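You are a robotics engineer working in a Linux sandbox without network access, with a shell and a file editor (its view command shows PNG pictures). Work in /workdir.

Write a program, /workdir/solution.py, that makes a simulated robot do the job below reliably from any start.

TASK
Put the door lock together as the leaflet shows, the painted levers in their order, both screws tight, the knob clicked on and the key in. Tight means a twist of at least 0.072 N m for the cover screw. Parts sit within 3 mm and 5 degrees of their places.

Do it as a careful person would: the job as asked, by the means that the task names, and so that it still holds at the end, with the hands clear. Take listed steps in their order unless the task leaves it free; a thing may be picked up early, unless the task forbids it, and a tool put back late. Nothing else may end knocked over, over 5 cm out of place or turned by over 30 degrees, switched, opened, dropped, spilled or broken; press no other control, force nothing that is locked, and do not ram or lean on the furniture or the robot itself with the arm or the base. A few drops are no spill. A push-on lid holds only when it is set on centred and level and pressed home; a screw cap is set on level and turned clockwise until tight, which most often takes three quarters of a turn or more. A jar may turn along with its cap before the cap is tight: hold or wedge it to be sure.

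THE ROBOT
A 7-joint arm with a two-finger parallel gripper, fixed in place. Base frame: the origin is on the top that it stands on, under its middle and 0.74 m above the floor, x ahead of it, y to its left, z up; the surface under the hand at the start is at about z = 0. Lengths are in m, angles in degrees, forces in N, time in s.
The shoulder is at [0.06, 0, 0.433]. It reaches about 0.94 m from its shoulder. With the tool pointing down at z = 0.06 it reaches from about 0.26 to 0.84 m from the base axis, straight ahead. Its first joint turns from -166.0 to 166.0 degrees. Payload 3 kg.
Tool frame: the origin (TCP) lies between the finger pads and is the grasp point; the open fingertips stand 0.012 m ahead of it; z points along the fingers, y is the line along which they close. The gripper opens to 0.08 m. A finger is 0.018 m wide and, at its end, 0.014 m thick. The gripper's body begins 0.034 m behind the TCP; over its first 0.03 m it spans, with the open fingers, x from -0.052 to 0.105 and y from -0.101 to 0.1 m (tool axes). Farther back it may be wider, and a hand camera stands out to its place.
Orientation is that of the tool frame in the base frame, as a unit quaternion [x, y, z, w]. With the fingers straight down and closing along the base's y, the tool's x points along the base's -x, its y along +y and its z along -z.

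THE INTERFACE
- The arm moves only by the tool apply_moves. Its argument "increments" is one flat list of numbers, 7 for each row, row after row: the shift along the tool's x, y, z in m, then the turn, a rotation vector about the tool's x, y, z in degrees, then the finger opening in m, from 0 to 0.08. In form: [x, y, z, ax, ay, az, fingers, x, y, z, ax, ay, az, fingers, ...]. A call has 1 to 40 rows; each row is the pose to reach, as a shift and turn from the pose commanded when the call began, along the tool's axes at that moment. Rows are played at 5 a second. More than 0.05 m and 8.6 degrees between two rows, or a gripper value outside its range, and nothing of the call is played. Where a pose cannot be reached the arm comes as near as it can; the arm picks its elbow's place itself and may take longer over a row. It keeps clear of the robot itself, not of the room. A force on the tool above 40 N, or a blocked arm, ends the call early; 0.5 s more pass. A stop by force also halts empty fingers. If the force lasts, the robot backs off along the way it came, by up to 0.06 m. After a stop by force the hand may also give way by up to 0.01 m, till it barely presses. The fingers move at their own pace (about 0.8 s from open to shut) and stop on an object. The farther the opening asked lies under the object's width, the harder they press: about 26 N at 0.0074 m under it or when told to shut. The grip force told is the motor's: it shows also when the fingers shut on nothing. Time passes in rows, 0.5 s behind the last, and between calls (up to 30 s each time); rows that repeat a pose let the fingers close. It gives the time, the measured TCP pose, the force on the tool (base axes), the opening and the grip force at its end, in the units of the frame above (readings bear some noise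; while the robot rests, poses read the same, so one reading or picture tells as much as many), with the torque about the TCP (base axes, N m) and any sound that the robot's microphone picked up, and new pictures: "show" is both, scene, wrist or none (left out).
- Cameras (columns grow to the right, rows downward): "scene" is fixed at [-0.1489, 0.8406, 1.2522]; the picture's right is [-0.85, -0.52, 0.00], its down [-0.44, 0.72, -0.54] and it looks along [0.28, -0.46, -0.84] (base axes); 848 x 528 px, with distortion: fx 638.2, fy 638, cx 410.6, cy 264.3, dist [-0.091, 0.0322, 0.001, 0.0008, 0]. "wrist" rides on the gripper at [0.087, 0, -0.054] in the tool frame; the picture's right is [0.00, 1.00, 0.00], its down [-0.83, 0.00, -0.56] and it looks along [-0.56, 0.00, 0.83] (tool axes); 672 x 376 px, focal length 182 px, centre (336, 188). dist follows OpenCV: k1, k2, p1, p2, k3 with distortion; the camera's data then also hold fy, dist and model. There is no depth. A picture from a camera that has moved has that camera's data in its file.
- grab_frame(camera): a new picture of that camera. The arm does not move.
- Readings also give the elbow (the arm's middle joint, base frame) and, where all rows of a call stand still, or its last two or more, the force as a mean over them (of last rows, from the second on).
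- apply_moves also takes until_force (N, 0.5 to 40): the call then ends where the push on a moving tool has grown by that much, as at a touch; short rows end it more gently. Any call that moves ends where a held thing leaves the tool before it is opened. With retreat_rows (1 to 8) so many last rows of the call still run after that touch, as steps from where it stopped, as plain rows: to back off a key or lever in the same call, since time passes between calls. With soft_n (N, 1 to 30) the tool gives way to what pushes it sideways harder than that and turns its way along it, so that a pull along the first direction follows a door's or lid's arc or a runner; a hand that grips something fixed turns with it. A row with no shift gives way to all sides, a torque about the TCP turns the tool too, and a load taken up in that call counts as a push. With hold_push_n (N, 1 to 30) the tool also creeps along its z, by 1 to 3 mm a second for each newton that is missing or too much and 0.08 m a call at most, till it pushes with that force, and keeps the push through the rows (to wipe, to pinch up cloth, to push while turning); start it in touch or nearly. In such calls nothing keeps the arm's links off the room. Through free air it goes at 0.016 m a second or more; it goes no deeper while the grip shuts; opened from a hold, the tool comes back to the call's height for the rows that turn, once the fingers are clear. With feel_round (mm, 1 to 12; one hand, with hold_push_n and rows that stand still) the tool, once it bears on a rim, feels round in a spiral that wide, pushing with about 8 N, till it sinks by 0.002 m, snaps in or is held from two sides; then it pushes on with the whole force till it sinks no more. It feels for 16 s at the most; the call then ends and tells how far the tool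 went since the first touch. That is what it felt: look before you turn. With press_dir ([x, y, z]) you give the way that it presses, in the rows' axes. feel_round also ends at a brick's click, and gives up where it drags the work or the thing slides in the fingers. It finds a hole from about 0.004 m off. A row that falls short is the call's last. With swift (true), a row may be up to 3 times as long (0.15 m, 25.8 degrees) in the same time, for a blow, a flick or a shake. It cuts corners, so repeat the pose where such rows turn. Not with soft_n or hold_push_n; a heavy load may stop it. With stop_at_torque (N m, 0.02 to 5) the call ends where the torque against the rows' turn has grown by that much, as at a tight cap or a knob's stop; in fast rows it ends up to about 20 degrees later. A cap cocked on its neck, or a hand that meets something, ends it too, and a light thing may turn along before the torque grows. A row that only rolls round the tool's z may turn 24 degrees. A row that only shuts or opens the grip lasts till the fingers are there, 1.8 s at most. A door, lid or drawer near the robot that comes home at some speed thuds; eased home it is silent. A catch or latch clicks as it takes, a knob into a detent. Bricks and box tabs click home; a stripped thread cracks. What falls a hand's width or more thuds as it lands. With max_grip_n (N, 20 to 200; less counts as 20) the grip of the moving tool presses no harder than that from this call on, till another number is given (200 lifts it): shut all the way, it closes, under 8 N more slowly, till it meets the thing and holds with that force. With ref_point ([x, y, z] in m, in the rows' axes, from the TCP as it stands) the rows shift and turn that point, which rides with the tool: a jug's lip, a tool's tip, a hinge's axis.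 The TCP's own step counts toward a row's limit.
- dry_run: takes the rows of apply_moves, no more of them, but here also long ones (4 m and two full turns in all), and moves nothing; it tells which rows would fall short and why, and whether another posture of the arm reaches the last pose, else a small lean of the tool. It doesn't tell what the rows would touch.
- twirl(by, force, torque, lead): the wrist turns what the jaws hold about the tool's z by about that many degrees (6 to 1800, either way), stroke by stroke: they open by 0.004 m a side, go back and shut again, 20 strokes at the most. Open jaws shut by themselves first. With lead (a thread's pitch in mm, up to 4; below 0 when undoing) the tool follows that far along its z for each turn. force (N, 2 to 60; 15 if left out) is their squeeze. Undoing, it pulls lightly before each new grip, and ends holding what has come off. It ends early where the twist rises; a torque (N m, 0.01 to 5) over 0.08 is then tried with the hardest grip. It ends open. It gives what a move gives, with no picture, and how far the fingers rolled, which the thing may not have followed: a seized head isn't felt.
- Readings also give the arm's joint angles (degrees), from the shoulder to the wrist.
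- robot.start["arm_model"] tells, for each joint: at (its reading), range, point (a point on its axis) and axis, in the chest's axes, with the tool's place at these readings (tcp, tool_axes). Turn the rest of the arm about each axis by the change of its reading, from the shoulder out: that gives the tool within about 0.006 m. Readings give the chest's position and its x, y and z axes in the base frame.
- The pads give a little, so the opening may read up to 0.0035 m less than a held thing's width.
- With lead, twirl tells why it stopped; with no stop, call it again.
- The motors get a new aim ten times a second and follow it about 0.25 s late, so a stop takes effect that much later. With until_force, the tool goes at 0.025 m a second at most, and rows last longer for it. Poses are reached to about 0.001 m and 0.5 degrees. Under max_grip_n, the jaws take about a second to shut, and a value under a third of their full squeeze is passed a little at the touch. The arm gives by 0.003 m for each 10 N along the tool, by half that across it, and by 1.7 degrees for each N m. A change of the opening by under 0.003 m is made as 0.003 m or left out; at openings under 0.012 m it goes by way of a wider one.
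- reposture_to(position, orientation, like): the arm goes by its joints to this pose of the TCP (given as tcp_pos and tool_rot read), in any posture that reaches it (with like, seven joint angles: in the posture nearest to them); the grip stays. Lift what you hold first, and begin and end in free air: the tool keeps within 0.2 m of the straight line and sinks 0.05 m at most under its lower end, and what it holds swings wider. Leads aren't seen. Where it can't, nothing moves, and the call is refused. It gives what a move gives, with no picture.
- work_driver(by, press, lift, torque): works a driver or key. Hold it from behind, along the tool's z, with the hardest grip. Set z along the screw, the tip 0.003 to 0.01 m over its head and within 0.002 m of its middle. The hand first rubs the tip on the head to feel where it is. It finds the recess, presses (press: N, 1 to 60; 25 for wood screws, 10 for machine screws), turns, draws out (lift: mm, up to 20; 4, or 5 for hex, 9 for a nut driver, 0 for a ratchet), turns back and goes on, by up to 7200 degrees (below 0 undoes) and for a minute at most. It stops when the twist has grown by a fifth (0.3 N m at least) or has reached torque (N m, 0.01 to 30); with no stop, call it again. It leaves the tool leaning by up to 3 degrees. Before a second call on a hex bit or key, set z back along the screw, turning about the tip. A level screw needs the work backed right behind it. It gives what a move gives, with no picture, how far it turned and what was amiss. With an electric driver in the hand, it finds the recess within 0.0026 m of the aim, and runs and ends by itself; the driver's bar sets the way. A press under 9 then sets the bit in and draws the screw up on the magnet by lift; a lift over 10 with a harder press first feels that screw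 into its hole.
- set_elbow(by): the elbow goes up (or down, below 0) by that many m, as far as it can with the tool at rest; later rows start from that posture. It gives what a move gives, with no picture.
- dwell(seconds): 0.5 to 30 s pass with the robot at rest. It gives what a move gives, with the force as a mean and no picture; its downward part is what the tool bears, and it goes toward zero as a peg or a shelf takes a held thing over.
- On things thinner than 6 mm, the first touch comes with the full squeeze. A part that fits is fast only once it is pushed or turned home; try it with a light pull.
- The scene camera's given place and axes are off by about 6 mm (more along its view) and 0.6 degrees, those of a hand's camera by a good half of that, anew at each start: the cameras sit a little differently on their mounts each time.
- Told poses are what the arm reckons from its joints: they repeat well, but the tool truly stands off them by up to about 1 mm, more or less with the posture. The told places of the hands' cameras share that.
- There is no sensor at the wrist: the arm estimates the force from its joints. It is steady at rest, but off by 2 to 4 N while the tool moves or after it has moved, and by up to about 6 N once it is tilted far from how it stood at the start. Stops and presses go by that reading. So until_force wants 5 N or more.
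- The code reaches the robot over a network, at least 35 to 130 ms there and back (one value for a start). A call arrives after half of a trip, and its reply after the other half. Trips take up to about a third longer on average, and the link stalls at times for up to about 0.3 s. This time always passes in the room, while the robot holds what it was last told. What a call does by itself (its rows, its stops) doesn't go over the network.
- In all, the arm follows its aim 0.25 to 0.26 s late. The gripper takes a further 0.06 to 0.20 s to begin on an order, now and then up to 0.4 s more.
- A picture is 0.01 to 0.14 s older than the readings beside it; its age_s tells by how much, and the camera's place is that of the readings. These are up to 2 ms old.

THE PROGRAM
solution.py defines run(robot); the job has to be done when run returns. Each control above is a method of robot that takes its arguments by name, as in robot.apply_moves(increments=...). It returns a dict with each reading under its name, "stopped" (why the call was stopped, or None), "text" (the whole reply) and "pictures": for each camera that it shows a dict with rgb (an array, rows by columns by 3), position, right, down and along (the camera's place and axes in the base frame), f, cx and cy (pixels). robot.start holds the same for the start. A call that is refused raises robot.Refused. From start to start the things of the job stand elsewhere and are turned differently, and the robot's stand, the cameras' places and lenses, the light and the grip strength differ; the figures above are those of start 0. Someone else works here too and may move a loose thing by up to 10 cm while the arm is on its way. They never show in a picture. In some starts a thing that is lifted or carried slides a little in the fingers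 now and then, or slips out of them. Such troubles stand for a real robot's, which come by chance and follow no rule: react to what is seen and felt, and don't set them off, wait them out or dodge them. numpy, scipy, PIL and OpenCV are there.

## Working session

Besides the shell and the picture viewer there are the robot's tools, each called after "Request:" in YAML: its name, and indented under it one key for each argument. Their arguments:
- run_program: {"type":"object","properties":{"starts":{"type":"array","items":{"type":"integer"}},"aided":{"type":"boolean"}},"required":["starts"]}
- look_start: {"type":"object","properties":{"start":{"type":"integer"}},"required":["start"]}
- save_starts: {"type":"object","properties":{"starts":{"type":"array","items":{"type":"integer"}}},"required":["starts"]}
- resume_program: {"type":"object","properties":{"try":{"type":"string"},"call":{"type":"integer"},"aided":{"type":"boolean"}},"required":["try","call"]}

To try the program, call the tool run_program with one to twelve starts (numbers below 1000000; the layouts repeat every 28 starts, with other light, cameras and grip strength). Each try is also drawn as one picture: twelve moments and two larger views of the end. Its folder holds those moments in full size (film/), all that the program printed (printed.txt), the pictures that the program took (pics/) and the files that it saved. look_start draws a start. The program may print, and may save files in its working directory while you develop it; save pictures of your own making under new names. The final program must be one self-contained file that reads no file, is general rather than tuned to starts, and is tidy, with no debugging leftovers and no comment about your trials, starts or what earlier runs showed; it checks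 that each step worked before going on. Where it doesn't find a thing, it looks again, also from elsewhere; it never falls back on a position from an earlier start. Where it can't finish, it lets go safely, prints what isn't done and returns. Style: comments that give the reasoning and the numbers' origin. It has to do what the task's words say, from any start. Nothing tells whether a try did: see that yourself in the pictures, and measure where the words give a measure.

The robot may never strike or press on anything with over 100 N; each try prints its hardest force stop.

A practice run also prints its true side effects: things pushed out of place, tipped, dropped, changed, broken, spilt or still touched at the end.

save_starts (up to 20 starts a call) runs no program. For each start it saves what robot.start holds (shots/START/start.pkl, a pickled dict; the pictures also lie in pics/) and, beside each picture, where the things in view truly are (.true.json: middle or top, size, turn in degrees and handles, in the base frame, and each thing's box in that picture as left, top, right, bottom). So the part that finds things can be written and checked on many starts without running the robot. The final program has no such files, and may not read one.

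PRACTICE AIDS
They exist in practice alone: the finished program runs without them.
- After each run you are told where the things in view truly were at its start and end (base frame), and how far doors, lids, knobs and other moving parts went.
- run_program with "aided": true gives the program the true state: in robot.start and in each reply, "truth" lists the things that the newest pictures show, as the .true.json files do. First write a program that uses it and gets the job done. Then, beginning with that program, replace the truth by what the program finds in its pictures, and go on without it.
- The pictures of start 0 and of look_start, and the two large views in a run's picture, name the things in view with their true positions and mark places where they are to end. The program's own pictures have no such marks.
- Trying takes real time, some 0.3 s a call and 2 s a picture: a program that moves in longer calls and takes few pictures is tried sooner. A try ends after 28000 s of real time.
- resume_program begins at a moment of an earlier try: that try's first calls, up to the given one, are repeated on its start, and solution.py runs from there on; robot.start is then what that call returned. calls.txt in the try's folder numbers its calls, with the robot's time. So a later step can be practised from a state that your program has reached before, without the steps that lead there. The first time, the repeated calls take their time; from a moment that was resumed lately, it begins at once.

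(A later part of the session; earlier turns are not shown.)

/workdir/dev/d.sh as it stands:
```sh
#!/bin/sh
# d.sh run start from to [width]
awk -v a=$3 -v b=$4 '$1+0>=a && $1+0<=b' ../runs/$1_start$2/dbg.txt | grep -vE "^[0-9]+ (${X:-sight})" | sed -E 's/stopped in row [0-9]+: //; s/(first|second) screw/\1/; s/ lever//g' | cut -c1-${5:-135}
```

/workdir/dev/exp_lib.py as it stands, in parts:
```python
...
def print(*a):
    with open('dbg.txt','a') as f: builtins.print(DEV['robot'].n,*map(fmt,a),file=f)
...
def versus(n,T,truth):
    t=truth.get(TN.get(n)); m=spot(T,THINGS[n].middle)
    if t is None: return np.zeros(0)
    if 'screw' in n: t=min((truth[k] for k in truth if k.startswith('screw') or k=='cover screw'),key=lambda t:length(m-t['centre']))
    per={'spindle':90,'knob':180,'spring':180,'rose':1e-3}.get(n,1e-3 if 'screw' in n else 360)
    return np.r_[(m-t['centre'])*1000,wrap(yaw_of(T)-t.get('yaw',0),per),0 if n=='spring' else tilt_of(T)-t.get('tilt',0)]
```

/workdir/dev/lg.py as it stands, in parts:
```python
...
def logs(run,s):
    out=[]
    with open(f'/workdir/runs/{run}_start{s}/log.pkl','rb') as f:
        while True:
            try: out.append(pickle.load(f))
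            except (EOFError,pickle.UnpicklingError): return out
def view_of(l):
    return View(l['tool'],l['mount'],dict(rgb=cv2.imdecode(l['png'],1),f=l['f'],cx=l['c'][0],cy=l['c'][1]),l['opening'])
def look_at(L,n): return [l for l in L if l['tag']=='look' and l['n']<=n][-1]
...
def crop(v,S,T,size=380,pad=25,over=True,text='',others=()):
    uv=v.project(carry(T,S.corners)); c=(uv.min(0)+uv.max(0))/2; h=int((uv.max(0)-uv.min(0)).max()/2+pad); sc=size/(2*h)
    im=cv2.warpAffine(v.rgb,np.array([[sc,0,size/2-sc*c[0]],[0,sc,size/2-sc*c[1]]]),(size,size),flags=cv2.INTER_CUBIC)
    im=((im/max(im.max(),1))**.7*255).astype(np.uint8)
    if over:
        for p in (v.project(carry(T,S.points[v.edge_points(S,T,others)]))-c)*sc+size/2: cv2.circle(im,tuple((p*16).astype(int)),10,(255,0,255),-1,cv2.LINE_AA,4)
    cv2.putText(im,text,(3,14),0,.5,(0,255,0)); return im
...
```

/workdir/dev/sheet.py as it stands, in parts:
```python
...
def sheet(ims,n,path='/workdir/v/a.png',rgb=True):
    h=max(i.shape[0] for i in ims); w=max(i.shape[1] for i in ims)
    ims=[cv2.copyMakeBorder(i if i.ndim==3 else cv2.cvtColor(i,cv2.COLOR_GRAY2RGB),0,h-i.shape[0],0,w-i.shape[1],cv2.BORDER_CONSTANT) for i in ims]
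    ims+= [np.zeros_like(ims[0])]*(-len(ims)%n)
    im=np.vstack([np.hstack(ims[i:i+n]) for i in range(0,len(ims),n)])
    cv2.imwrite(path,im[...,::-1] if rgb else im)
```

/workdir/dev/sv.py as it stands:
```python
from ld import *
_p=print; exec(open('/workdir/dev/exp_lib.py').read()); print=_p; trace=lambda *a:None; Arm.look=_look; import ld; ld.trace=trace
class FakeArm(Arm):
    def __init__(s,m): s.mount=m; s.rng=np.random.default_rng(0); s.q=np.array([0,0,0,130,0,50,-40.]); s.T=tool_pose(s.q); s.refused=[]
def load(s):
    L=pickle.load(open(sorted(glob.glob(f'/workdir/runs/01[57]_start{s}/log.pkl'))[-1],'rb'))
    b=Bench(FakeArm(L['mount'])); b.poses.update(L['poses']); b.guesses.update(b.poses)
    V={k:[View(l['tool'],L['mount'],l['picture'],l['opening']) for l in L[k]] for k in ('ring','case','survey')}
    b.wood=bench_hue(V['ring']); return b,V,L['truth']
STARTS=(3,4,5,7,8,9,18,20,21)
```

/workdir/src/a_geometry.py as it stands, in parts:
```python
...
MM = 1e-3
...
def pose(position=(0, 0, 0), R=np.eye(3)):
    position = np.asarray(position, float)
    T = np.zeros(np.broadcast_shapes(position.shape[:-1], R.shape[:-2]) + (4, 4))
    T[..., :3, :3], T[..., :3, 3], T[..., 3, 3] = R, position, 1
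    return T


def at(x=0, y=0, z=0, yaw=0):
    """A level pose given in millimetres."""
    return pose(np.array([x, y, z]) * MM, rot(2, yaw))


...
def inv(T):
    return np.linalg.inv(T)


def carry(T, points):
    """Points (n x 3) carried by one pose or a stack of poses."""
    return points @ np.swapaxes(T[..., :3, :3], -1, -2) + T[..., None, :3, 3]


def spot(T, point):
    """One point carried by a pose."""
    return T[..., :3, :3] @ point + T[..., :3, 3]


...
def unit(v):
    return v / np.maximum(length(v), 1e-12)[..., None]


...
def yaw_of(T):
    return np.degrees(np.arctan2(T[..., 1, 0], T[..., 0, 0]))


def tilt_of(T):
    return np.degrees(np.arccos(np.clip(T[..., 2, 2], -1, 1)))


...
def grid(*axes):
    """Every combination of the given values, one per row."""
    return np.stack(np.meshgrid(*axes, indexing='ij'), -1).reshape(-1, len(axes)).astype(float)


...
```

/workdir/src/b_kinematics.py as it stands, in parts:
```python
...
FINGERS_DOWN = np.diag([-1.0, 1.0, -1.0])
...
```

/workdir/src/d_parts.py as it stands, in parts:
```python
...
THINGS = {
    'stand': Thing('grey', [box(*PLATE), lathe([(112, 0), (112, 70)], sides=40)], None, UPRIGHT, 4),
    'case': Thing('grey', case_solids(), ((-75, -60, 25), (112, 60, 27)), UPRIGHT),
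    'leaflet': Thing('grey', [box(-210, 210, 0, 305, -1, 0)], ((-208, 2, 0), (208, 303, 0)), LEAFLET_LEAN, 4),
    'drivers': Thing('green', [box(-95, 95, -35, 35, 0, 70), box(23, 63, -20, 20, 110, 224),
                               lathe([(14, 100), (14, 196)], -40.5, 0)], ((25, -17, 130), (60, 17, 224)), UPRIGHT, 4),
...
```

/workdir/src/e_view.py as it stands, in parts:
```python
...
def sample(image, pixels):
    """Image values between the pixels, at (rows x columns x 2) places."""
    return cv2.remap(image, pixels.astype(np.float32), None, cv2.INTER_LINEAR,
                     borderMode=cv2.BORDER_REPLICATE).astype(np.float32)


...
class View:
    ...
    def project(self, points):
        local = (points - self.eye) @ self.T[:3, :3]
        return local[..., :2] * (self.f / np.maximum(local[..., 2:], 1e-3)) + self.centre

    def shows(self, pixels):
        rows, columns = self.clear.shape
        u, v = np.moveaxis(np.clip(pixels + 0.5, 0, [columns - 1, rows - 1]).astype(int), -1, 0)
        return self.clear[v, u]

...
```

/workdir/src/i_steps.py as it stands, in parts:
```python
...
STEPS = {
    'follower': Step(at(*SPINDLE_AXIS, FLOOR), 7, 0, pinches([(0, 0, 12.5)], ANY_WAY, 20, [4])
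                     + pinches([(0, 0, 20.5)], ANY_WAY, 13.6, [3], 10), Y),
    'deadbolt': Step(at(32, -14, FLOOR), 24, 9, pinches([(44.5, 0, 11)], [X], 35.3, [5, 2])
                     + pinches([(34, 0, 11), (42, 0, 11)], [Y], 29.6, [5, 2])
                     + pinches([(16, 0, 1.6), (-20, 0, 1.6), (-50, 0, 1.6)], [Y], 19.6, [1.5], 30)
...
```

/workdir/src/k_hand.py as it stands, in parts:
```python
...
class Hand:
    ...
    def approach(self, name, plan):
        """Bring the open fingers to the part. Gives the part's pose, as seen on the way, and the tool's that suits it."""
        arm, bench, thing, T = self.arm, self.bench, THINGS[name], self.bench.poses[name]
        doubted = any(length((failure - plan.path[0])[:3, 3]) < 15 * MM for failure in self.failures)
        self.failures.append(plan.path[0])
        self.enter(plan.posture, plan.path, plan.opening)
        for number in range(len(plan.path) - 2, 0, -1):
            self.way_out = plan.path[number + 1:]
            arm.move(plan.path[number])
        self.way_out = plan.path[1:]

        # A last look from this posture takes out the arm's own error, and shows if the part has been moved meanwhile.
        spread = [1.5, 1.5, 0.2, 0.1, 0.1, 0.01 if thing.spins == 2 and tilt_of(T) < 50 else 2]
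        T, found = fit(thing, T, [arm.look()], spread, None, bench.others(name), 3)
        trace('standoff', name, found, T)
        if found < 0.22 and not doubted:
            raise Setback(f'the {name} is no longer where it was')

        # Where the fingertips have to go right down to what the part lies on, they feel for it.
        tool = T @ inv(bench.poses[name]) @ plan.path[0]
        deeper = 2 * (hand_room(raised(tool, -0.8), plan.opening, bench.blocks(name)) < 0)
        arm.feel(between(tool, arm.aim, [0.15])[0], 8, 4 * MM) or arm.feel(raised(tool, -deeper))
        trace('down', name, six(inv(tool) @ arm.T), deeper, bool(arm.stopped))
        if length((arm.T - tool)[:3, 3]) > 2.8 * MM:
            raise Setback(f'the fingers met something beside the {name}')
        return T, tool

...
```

View /workdir/v/a.png

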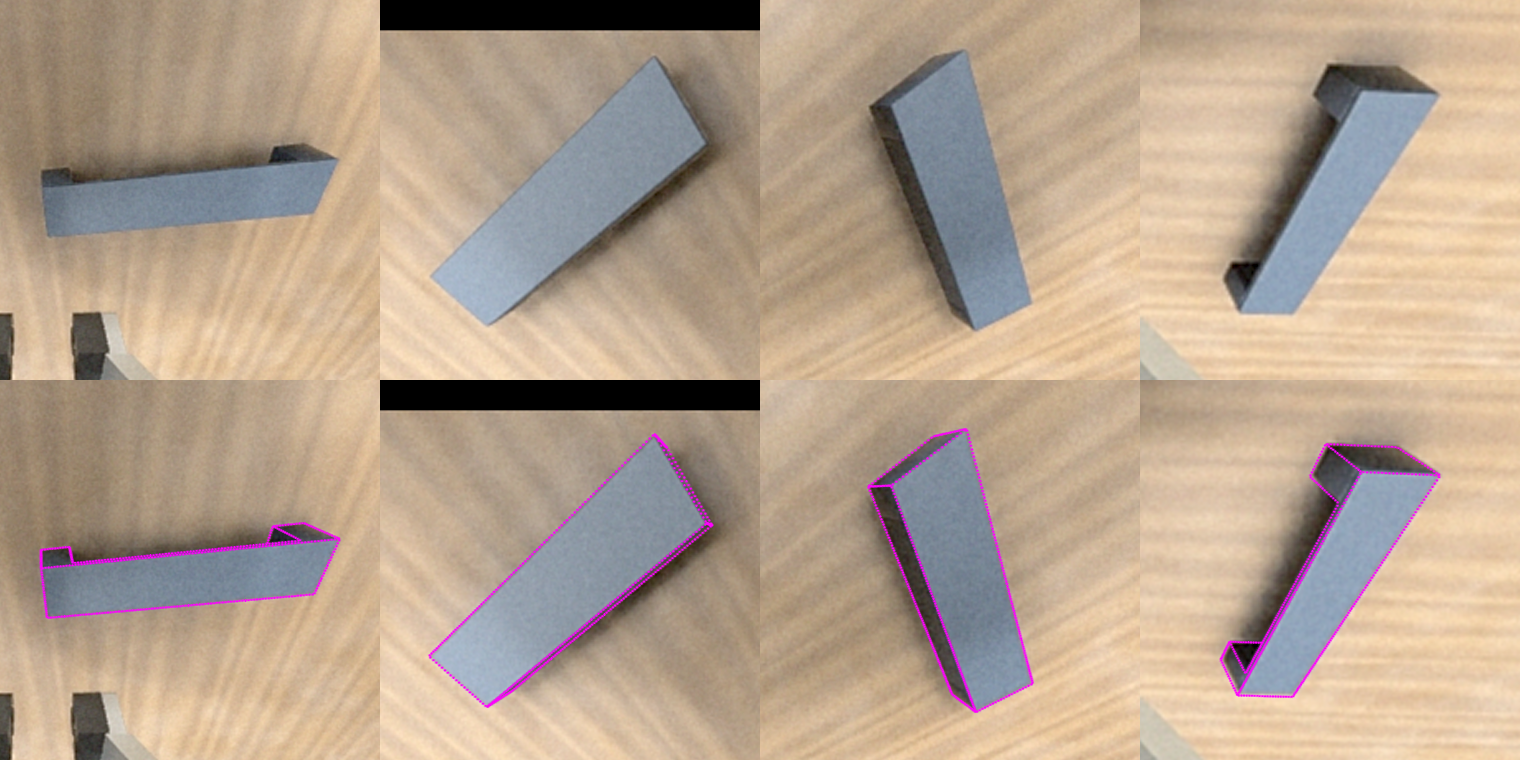

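```bash
cd /workdir/dev; cat > kp.py <<'E'
from lg import *
import re
for run,ss in (('022',(87,88,90,92,93,98,102,104,107,109,111)),('021',range(60)),('020',range(60)),('019',range(60))):
  for s in ss:
    if not os.path.exists(f'/workdir/runs/{run}_start{s}/log.pkl'): continue
    L=logs(run,s)
    for e in [l for l in L if l['tag']=='inspect' and l['name']=='keep']:
        k=int(re.search(r'^%d inspect keep (\d+)'%e['n'],open(f'/workdir/runs/{run}_start{s}/dbg.txt').read(),re.M)[1])
        ls=[l for l in L if l['tag']=='look' and l['n']<=e['n']][-k:]; V=[view_of(l) for l in ls]; th=THINGS['keep']; T=e['T']
        if tilt_of(T)>20: continue
        err=versus('keep',T,ls[-1]['truth'])
        if abs(err[3])>90: T=T@at(yaw=180)
        o=[];tot=0
        for v in V:
            side=np.sign(spot(inv(T),v.eye)[0])
            px=[v.project(carry(T,grid([15.4*side],ys,[4,7,10])*MM)) for ys in (np.arange(-40,41,10),[-66,-60,60,66])]
            m,e_=[np.log(np.median(sample(v.smooth,p[None]).sum(-1))+30) for p in px]
            w=abs(unit(spot(inv(T),v.eye)-[.0154*side,0,0])[0])*all(v.shows(p).all() for p in px)*(abs(spot(inv(T),v.eye)[0])>.0154)
            o.append('%+.2f:%.2f'%(side*w,m-e_)); tot+=-side*w*(m-e_-.15)
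        print(run,s,e['n'],*sorted(o),'  %.2f'%tot)
E
timeout -s INT 500 python3 kp.py
```

```text
022 87 1076 +0.46:0.02 -0.07:0.34 -0.29:-0.06   0.01
022 88 815 +0.34:-0.16 -0.25:0.32 -0.54:0.32   0.24
022 88 914 +0.25:-0.04 -0.08:-0.07 -0.24:0.03   0.00
022 90 649 +0.36:-0.17 -0.00:0.05 -0.32:0.40   0.19
022 90 978 +0.44:-0.09 -0.00:-0.05 -0.10:-0.56   0.03
022 92 936 +0.00:0.01 +0.38:0.11 -0.37:0.43   0.12
022 92 960 +0.29:0.07 -0.27:-0.33 -0.38:0.31   -0.04
022 93 1234 +0.30:0.05 +0.31:-0.02 -0.45:0.55   0.26
022 98 1288 +0.18:-0.10 +0.46:-0.03 -0.09:0.37 -0.33:0.48   0.26
022 102 1201 +0.20:-0.02 -0.05:0.39 -0.53:0.50   0.23
022 104 1421 +0.00:0.04 +0.40:-0.04 -0.43:0.29   0.13
022 107 864 +0.07:-0.09 +0.28:-0.13 -0.36:0.56 -0.52:0.57   0.46
022 109 702 +0.15:-0.21 -0.40:0.44 -0.41:0.58   0.35
022 109 950 +0.10:-0.09 +0.48:0.09 -0.22:0.19   0.06
022 111 963 +0.00:0.03 +0.32:-0.07 -0.47:0.16   0.08
021 23 288 +0.50:-0.03 -0.00:-0.05 -0.21:0.27   0.11
021 24 356 +0.00:0.02 +0.52:0.07 -0.40:0.62   0.23
020 1 156 +0.27:-0.21 -0.30:0.61 -0.50:0.61   0.47
020 1 195 +0.39:-0.13 -0.22:0.27 -0.46:0.17   0.14
020 7 100 +0.41:-0.11 -0.04:0.26 -0.37:0.38   0.20
020 17 64 +0.60:0.04 -0.12:0.40 -0.25:0.54   0.19
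020 17 189 +0.41:0.06 -0.08:-0.52 -0.16:-0.42   -0.11
020 17 213 +0.25:-0.07 +0.26:0.07 -0.15:-0.43 -0.16:-0.59   -0.13
019 0 579 +0.00:0.10 +0.34:-0.18 -0.39:0.50   0.25
019 2 842 +0.43:0.11 -0.19:-0.01 -0.20:0.49 -0.56:0.59   0.30
019 7 778 +0.55:0.03 -0.00:0.07 -0.31:0.62   0.21
019 11 740 +0.31:0.03 -0.26:0.15 -0.31:-0.04   -0.02
019 13 801 +0.34:0.06 -0.07:0.37 -0.44:0.31   0.12
019 19 687 +0.46:-0.06 -0.15:0.21 -0.44:0.50   0.26
019 19 738 +0.00:0.03 +0.56:0.08 -0.10:-0.24   0.00
019 19 832 +0.34:-0.12 +0.43:0.10 -0.53:0.51   0.30
019 19 879 +0.01:0.05 +0.48:-0.06 -0.48:0.65   0.34
019 19 923 +0.00:-0.11 +0.39:-0.16 -0.34:0.37   0.20
019 19 963 +0.34:-0.03 -0.00:0.03 -0.42:0.51   0.21
```

```bash
cd /workdir/dev; cat > kp.py <<'E'
from lg import *
L=logs('022',107); ims=[]
for l in [l for l in L if l['tag']=='look' and 933<=l['n']<=953]:
    v=view_of(l); t=l['truth']; T=l['poses']['pin block']
    k=[x for x in t if 'block' in x]
    print(l['n'],(T[:3,3]/MM).round(),round(yaw_of(T)),[(x,t[x]['centre'],t[x].get('yaw'),t[x].get('tilt')) for x in k+['door key'] if 'tool' not in x])
    ims.append(crop(v,THINGS['pin block'],T,text=str(l['n'])))
sheet(ims,4)
E
timeout -s INT 500 python3 kp.py; awk '$1>=943 && $1<=953' ../runs/022_start107/trace.txt | cut -c1-230
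```

```text
934 [ 390. -448.    0.] -89 [('door key', [0.369, -0.507, 0.042], -98.0, 2)]
936 [ 390. -448.    0.] -89 [('door key', [0.369, -0.507, 0.042], -98.0, 2)]
938 [ 390. -448.    0.] -89 [('door key', [0.369, -0.507, 0.042], -98.0, 2)]
943 [ 390. -448.    0.] -89 [('door key', [0.369, -0.507, 0.042], -98.0, 2)]
947 [ 390. -448.    0.] -89 [('door key', [0.369, -0.506, 0.042], -98.0, 2)]
950 [ 390. -448.    0.] -89 [('door key', [0.369, -0.508, 0.097], -98.0, 2)]
943 1.6s apply_moves {'increments': (1, [0.0, 0.0, 0.0, 0.0, -0.0, 0.0, 18.4]), 'show': 'wrist'} -> t=1799.0 p=[0.3692, -0.5063, 0.1067] F=[1.3, -0.5, 0.2] w=0.0185 q=[-57, 40, -2, 113, 3, 29, -53]  
944 2.5s apply_moves {'increments': (9, [-0.5, -1.1, 33.8, 0.0, 0.2, -0.1, 18.4]), 'until_force': 8} -> t=1801.4 p=[0.368, -0.5062, 0.0729] F=[3.3, -1.5, -0.9] w=0.0185 q=[-57, 45, -2, 111, 3, 27, -53]  
945 1.6s apply_moves {'increments': (4, [-0.1, -0.2, 6.0, 0.0, 0.0, -0.0, 18.4]), 'until_force': 6} -> t=1802.8 p=[0.3685, -0.5067, 0.0664] F=[1.9, -1.4, 2.3] w=0.0185 q=[-57, 46, -2, 111, 3, 26, -53]  
946 5.5s apply_moves {'increments': (6, [0.0, 0.0, 0.0, 0.0, -0.0, -0.0, 0.0]), 'max_grip_n': 60} -> t=1805.0 p=[0.3685, -0.5067, 0.0665] F=[2.4, -2.2, 3.2] w=0.0049 q=[-56, 46, -2, 111, 2, 26, -52]  
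947 3.0s apply_moves {'increments': (1, [0.0, 0.0, 0.0, 0.0, -0.0, -0.0, 0.0]), 'show': 'wrist'} -> t=1805.8 p=[0.3685, -0.5067, 0.0665] F=[2.5, -2.2, 3.2] w=0.0049 q=[-56, 46, -2, 111, 2, 26, -52]  
948 6.8s apply_moves {'increments': (6, [1.2, -0.1, -40.0, -0.0, 0.0, -0.0, 0.0])} -> t=1807.7 p=[0.3679, -0.5073, 0.1068] F=[0.7, 0.7, -1.0] w=0.0049 q=[-56, 40, -2, 113, 2, 29, -52]  
949 2.8s apply_moves {'increments': (1, [0.4, 0.4, -15.0, -0.0, 0.0, -0.0, 0.0])} -> t=1808.5 p=[0.3681, -0.5076, 0.1215] F=[0.6, -1.0, -0.3] w=0.0049 q=[-56, 38, -2, 114, 2, 30, -52]  
950 3.6s apply_moves {'increments': (1, [0.0, 0.0, 0.0, -0.0, 0.0, -0.0, 0.0]), 'show': 'wrist'} -> t=1809.3 p=[0.3681, -0.5079, 0.1217] F=[1.1, -1.3, -0.1] w=0.0049 q=[-56, 38, -2, 114, 2, 31, -52]  
951 3.4s reposture_to {'position': [0.368, -0.508, 0.179], 'like': [-56, 31, -3, 116, 2, 36, -52]} -> t=1810.4 p=[0.3689, -0.5073, 0.1792] F=[0.9, -2.4, -0.6] w=0.0049 q=[-56, 31, -3, 116, 2, 36, -52]  
952 10.8s reposture_to {'position': [0.415, -0.477, 0.194], 'like': [-62, 27, 10, 125, 52, 16, -99]} -> t=1812.4 p=[0.4157, -0.4775, 0.1935] F=[3.6, 1.2, 1.1] w=0.0049 q=[-62, 27, 10, 124, 51, 16, -98]  
953 7.1s reposture_to {'position': [0.351, -0.404, 0.179], 'like': [-67, 23, 22, 134, 102, -4, -147]} -> t=1814.4 p=[0.3509, -0.4036, 0.1784] F=[1.2, 1.1, -0.5] w=0.0049 q=[-66, 23, 20, 134, 100, -3, -145]  
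```

View /workdir/v/a.png

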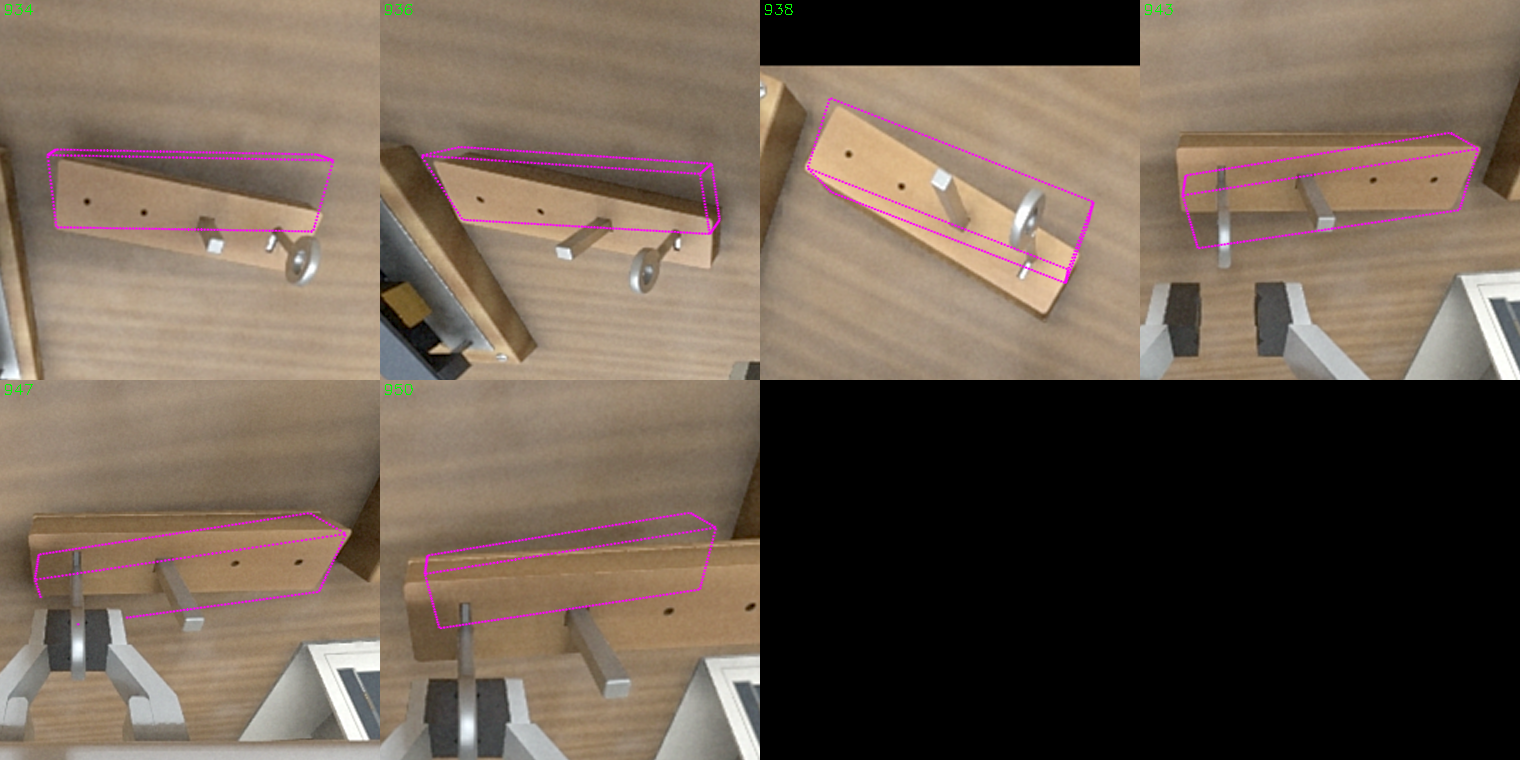

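```bash
cd /workdir/runs; for d in 022_start{87,88,90,92,93,102,109,111}; do echo == $d; grep -E "^[0-9]+ (inspect|standoff|held|watch|check) spring" $d/dbg.txt | sed -E 's/ spring//; s/\[[^]]*\] vs/vs/; s/ vs / /; s/ 0\]/]/; s/^[0-9]+ //; s/inspect/I/; s/standoff/S/; s/held/H/; s/watch/w/; s/check/C/' | tail -12 | tr '\n' ';'; echo; done; grep "peck spring" 022_start102/dbg.txt | cut -c1-75 | head -8
```

```text
== 022_start87
I 3 0.87 [0.5 -0.8 -2 -0.9];S 0.75 [0.6 -1.4 -2 0.1];H 0.64 [1.2 -1.7 -2 -0.8];w 0.52 0.52 [1.4 -1.8 -1.8 -0.8];w 0.62 0.62 [0.3 -0.2 -1.3 -1.1];w 0.6 0.6 [0.2 -0.3 -2 -1.2];w 0.6 0.6 [-0.5 -0.8 -1.5 -0.1];C 0.61 0.46 [0.5 -0.5 -0.5 -1.7];C 0.56 0.45 [0.8 0.1 -1.3 -1.5];
== 022_start88
I 3 0.82 [-0.4 1.6 0.5 0.4];S 0.72 [-0.2 1.4 0.5 -0.6];H 0.37 [0.9 1.2 0.5 -0.9];w 0.47 0.63 [0.7 0.9 -0.1 -0.9];w 0.55 0.7 [-0.3 1.8 -0.9 0];w 0.76 0.76 [-0.5 1.6 -1.1 -0.3];w 0.14 0.14 [-0.1 1.4 -1.2 -0.2];C 0.37 0.57 [1.1 2.1 -0.4 -2];C 0.39 0.45 [1.2 1.5 -0.4 -1.6];
== 022_start90
H 0.41 [0.8 -0.8 -0.4 0.3];w 0.64 0.64 [0.8 -1 -0.2 0.1];w 0.41 0.41 [0.9 -0.4 -0.2 0.2];I 3 0.83 [0.3 -1.8 -0.2 -0.5];S 0.73 [0.7 -1.7 -0.2 -0.9];H 0.49 [0.3 -0.8 -0.2 0.1];w 0.48 0.48 [1.1 -0.5 0.1 0.3];w 0.55 0.55 [0.2 -1.8 0 0.1];w 0.61 0.61 [0.9 -1.9 -0.6 0];w 0.63 0.63 [0.7 -2 -0.3 -0.2];C 0.56 0.43 [0.4 -1.2 -0.5 0.7];C 0.62 0.72 [0.9 -1.2 -0.7 -0.1];
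== 022_start92
I 3 0.76 [0.1 -0.4 -0.4 -0.3];S 0.46 [-0.3 -1 -0.4 -0.3];I 3 0.78 [-0.2 -1.1 -0.3 0.8];S 0.69 [0.3 -1.4 -0.3 0.9];H 0.5 [-0.2 -1.1 -0.3 -0.7];w 0.4 0.4 [-0.4 -0.8 -0.5 -0.7];w 0.53 0.53 [-0.1 -0.4 0.5 -0.6];w 0.39 0.39 [-0.4 -1.3 0.1 -0.1];w 0.45 0.45 [-0.4 -1.4 -0.1 -0.1];C 0.54 0.16 [-0.5 -1.3 0.1 0];C 0.55 0.54 [-1.4 -2.1 -0.6 -0.8];
== 022_start93
I 3 0.82 [0 0.4 0 -0.6];S 0.07 [-89.2 19.3 0 3.4];I 3 0.01 [-89.8 18.9 -0.5 3.2];I 3 0.79 [-0.3 0.5 -0.3 -0.2];S 0.58 [-0.7 0.2 -0.3 -0.4];H 0.63 [-0.8 0.5 -0.3 -1];w 0.53 0.75 [-0.5 0.3 -0.2 -0.8];w 0.56 0.56 [-1.4 0.5 0 -0.8];w 0.44 0.73 [-0.8 0.7 1.1 -0.7];w 0.59 0.59 [-0.5 0.4 1 -1.2];C 0.48 0.31 [-2.4 -0.5 -0.1 -0.6];C 0.47 0.51 [-2.5 -0.4 -0.8 -0.2];
== 022_start102
I 3 0.84 [-0.1 0.6 -0.4 0.4];S 0.71 [-0.3 0.5 -0.4 0.3];H 0.71 [0.6 1.4 -0.4 0.1];w 0.62 0.62 [1.1 0.5 -0.5 0];w 0.55 0.55 [0.2 0.7 0 -0.3];w 0.5 0.5 [0 0.7 -0.1 -0.8];w 0.47 0.47 [0.5 1 -0.3 -0.7];w 0.54 0.54 [0.2 0.2 -0.6 -0.6];w 0.57 0.57 [0.2 1 -0.1 -0.5];w 0.47 0.69 [0.3 0.8 -5.5 -0.7];C 0.52 0.28 [-5.2 1.8 -1 0.2];C 0.67 0.71 [0.4 2.1 -0.8 -1.5];
== 022_start109
I 3 0.78 [-1.3 0.7 -0.4 0.7];S 0.61 [-0.5 0.5 -0.4 0.4];H 0.48 [-0.2 0.4 -0.4 -0.7];w 0.51 0.51 [0.3 0.7 -1.1 -0.7];w 0.47 0.47 [-0.8 1 -0.7 0.2];w 0.45 0.61 [-0.9 0.6 -2.3 0.2];w 0.57 0.57 [-0.8 0.3 -2.9 -0.4];C 0.56 0.26 [0.2 1.1 -0.3 0];C 0.57 0.45 [0.2 1.3 -0.5 -0.3];
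== 022_start111
I 3 0.82 [-0.7 -1.2 -0.4 0.6];S 0.6 [-0.1 -0.7 -0.4 -0.1];H 0.44 [0 0.3 -0.4 0.1];w 0.53 0.78 [0.6 0 -0.5 0.2];w 0.58 0.58 [-0.4 0 0 0.1];w 0.58 0.58 [-0.4 -0.5 -0.1 -0.4];w 0.75 0.75 [0.2 -0.2 -0.4 0];C 0.45 0.33 [1.9 -1 -0.4 -1.2];C 0.55 0.91 [3.1 -1.3 -0.8 -1.3];
696 peck spring [0 0 0] [1.2 -0.3 13] 0.5 True vs [0.5 0.2 -0.2 -0.9 0]
698 peck spring [0 0 0] [0.5 0 13.6] 0.5 True vs [0.8 0.5 -0.6 -0.9 0]
700 peck spring [-0.4 0 0] [-1.1 -0.5 14.5] 0.5 True vs [1.2 0 -0.7 -0.9 0]
702 peck spring [0 0 0] [0.9 0.6 13.2] 0.5 True vs [1.1 0 -1 -0.9 0]
704 peck spring [-0.2 0 0] [-1 -0.3 14.6] 0.5 True vs [1.3 0.2 -0.6 -0.4 0]
709 peck spring [0 0.2 0] [1.2 -0.3 13] 0.5 True vs [0.6 0.2 -0.1 -0.8 0]
711 peck spring [0 0.2 0] [-0.6 0.2 14.4] 0.5 True vs [0.7 0.7 -0.7 -0.8 0]
713 peck spring [0 -0.4 0] [1 0.3 12.9] 0.5 True vs [0.4 0.8 -0.2 -0.8 0]
```

```bash
cd /workdir/dev; grep -E "plan spring" ../runs/022_start*/dbg.txt | cut -c9-130 | head -20; cat > kp.py <<'E'
from lg import *
L=logs('022',102); ims=[]
for l in [l for l in L if l['tag']=='look' and 690<=l['n']<=750][-7:]:
    v=view_of(l); T=l['poses']['case']@STEPS['spring'].seat; t=l['truth']['latch spring']
    print(l['n'],spot(inv(l['poses']['case']),np.array(t['centre']))/MM,six(inv(l['poses']['case'])@l['tool']@pose(R=FINGERS_DOWN)))
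    ims.append(crop(v,THINGS['spring'],T,text=str(l['n']),over=False,pad=45))
sheet(ims[-4:],4)
E
timeout -s INT 500 python3 kp.py; awk '$1>=695 && $1<=700' ../runs/022_start102/trace.txt | cut -c1-230
```

```text
022_start102/dbg.txt:676 plan spring 0.88 13.2 27.2 [] True [0 0 8.5 0 0 -180]
022_start107/dbg.txt:538 plan spring 43.98 35.87 45.87 [] None [-1.8 -2.6 13.3 35.3 26 -74.5]
022_start109/dbg.txt:460 plan spring 6.8 13.2 27.2 [] True [14 0 8.5 0 0 -180]
022_start111/dbg.txt:582 plan spring 3.32 13.2 27.2 [] True [0 0 8.5 0 0 0]
022_start87/dbg.txt:509 plan spring 2.51 13.2 27.2 [] True [-6.1 0 9.2 0 0.1 0]
022_start88/dbg.txt:432 plan spring 21.01 13.2 22.2 [] True [-9.8 0 11.2 -39 0 -175.7]
022_start90/dbg.txt:482 plan spring 46.02 34.58 48.58 [] False [0.6 -9.5 12.8 -4.5 0.3 -89.3]
022_start90/dbg.txt:512 plan spring 3.36 13.2 27.2 [] True [0 0 8.5 0 0 180]
022_start92/dbg.txt:653 plan spring 41.43 14.63 24.63 [] None [-13.9 -0.5 10.5 73.6 5 -148]
022_start92/dbg.txt:683 plan spring 2.75 13.2 27.2 [] True [0 0 8.5 0 0 -180]
022_start93/dbg.txt:608 plan spring 17.09 13.2 22.2 [] True [-8 0 8.5 0 0 180]
022_start93/dbg.txt:645 plan spring 8.63 13.2 27.2 [] True [0 0 8.5 0 0 0]
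022_start98/dbg.txt:557 plan spring 1.12 13.2 27.2 [] True [0 0 8.5 0 0 180]
022_start98/dbg.txt:593 plan spring 9.22 13.2 27.2 [] True [4.4 0 10.4 0 15 0]
733 [-24.3  37.8  55.4] [ -24.2   38.6   64.     0.1    0.  -179.4]
736 [-23.3  37.8  44.4] [ -23.1   38.4   52.6    0.2   -0.  -179.4]
739 [-18.3  39.8  32.4] [ -24.    38.8   87.1    0.2   -0.  -179.9]
742 [-18.3  39.8  32.4] [ -83.4   37.4  112.6    0.2   -0.  -179.4]
744 [-18.3  39.8  32.4] [-514.5  168.4  111.2   -0.     0.  -167.2]
746 [-18.3  39.8  32.4] [-542.6  228.5  107.6   -0.1   -0.2  -70.7]
748 [-18.3  39.8  32.4] [-380.9  258.6  129.6   -0.2   -0.   -85.4]
695 1.5s apply_moves {'increments': (3, [0.2, 0.2, 0.0, -0.1, 0.0, -0.0, 0.0])} -> t=1154.9 p=[0.3905, 0.3542, 0.0636] F=[0.7, 1.4, -0.4] w=0.0128 q=[46, 37, 1, 134, -3, 9, -131]  
696 2.5s apply_moves {'increments': (17, [-0.1, -0.0, 25.1, 0.0, -0.0, -0.0, 0.0]), 'until_force': 6} -> t=1157.7 p=[0.3914, 0.354, 0.0526] F=[2.1, 0.6, 1.0] w=0.0128 q=[46, 39, 1, 133, -4, 8, -131] stopped in row 11: the force on
697 1.2s apply_moves {'increments': (3, [-1.2, -0.3, -3.0, -0.1, 0.0, -0.1, 0.0])} -> t=1158.9 p=[0.3902, 0.3543, 0.0549] F=[0.8, 1.1, -1.3] w=0.0128 q=[46, 38, 1, 134, -4, 8, -131]  
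698 1.8s apply_moves {'increments': (12, [-0.0, -0.0, 17.0, 0.0, -0.0, -0.0, 0.0]), 'until_force': 6} -> t=1160.5 p=[0.3907, 0.3543, 0.0532] F=[3.1, 0.0, 0.5] w=0.0128 q=[46, 38, 1, 133, -4, 8, -130] stopped in row 5: the force on
699 2.1s apply_moves {'increments': (3, [-0.9, 0.0, -3.0, -0.1, -0.1, -0.1, 0.0])} -> t=1161.8 p=[0.3887, 0.3535, 0.0553] F=[0.3, 0.8, -0.2] w=0.0128 q=[46, 38, 1, 134, -4, 8, -130]  
700 1.6s apply_moves {'increments': (12, [-0.0, -0.0, 17.6, 0.0, -0.0, -0.0, 0.0]), 'until_force': 6} -> t=1163.0 p=[0.3891, 0.3538, 0.0541] F=[0.7, 0.7, -1.6] w=0.0128 q=[46, 38, 1, 134, -4, 8, -130] stopped in row 3: the force o
```

View /workdir/v/a.png

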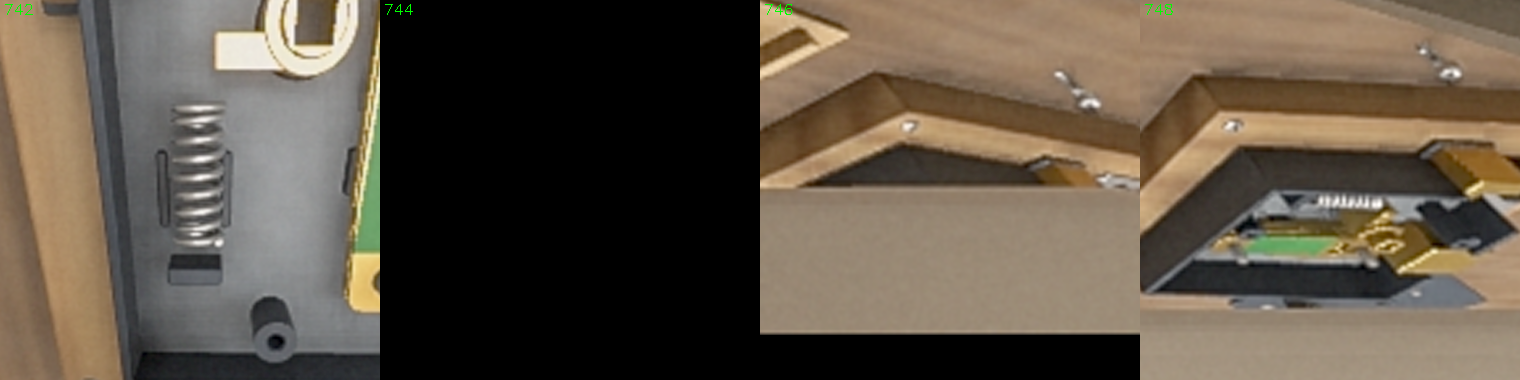

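```bash
cd /workdir/dev; X='sight|watch' ./d.sh 022 93 1060 1138 150; X='sight|watch' ./d.sh 022 109 1110 1177 150; cat > kp.py <<'E'
from lg import *
ims=[]
for s,name,ns in ((93,'first screw',(1090,1099,1112,1136)),(109,'knob',(1138,1143,1165,1175)),(111,'key',(1019,1024,1026,1028))):
    L=logs('022',s)
    for n in ns:
        l=look_at(L,n); v=view_of(l); e=[x for x in L if x['tag']!='look' and x['name']==name and x['n']<=n+6][-1]
        ims.append(crop(v,THINGS[name],e['T'],text=f"{s}:{l['n']}",over=False,pad=60,size=330))
sheet(ims,4)
E
timeout -s INT 500 python3 kp.py
```

```text
1064 inspect first 3 0.79 vs [1.8 2.3 -2.2 0 83.2]
1064 plan first 130.89 4.74 18.74 [] False [3.6 1.7 -9.1 -151 -22.8 -74.1]
1072 standoff first 0.39 vs [30.9 243.3 40.8 0 161.2]
1074 down first [1.6 -0.5 -0.3 -0.1 0 0.1] 0 False
1076 shut first 2.7 4.74 33.9
1076 held first 0.0 vs [31 243.4 40.7 0 161.2]
1079 first: the part slipped out of the fingers.
1087 inspect first 3 0.63 vs [8.9 -4 -7 0 -32]
1087 plan first 47.94 8.65 78.0 [] None [7.2 26.8 29.7 12.2 -37.7 -46]
1095 standoff first 0.35 vs [9.1 -4 -7 0 -32]
1097 down first [0.1 -0.2 -0.1 0.4 -0.1 -0.1] 2 False
1100 shut first 33.0 8.65 33.6
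1101 first: the fingers did not shut on the first screw.
1110 inspect first 3 0.64 vs [9.7 34 7.5 0 19.6]
1110 plan first 34.41 16.0 26.0 [] None [-13.3 2.2 8 -85 -34.8 34.8]
1117 standoff first 0.38 vs [9.9 33.9 7.5 0 19.6]
1119 down first [-0.1 1.2 0.1 -0.1 0.2 0.1] 0 False
1122 shut first 0.0 16.0 26.5
1123 first: the fingers did not shut on the first screw.
1137 inspect first 3 0.65 vs [-1.6 236.1 38.6 0 71.9]
1137 first: the hand cannot get at the first screw.
1138 GAVE UP first no way on with the first screw
1111 standoff knob 0.64 vs [-0.6 0.1 0.9 0.1 -1.2]
1113 down knob [0 0.5 -0.3 -0.2 0.1 0.2] 0 False
1115 shut knob 51.0 54.0 36.1
1115 held knob 0.44 vs [0.1 0.4 -0.1 0.1 -3.2]
1129 knob: the part slipped out of the fingers.
1139 inspect knob 3 0.6 vs [-27.1 35 -72.8 -59 -3.1]
1139 plan knob 13.44 33.0 47.0 [] True [3.3 0 44.9 23.5 0 -178.5]
1144 standoff knob 0.36 vs [-26.8 35 -72.7 -59.4 -3.1]
1145 down knob [2.9 0.7 -18 -0.2 -0.1 -0.4] 2 True
1145 knob: the fingers met something beside the knob.
1155 inspect knob 3 0.6 vs [-23.3 37.3 -79.2 -68.8 -2.7]
1155 plan knob 30.54 54.0 68.0 [] True [0 -0.5 44 2.9 2.9 -90]
1162 standoff knob 0.16 vs [-23.1 37 -79.2 -68.7 -2.7]
1164 down knob [0.4 -0.2 0 0.2 -0.3 0.1] 2 False
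1166 shut knob 48.9 54.0 36.2
1167 knob: the fingers did not shut on the knob.
1176 inspect knob 3 0.6 vs [-7.6 9.2 -20 -0.7 -84.9]
1176 knob: the hand cannot get at the knob.
1177 GAVE UP knob no way on with the knob
```

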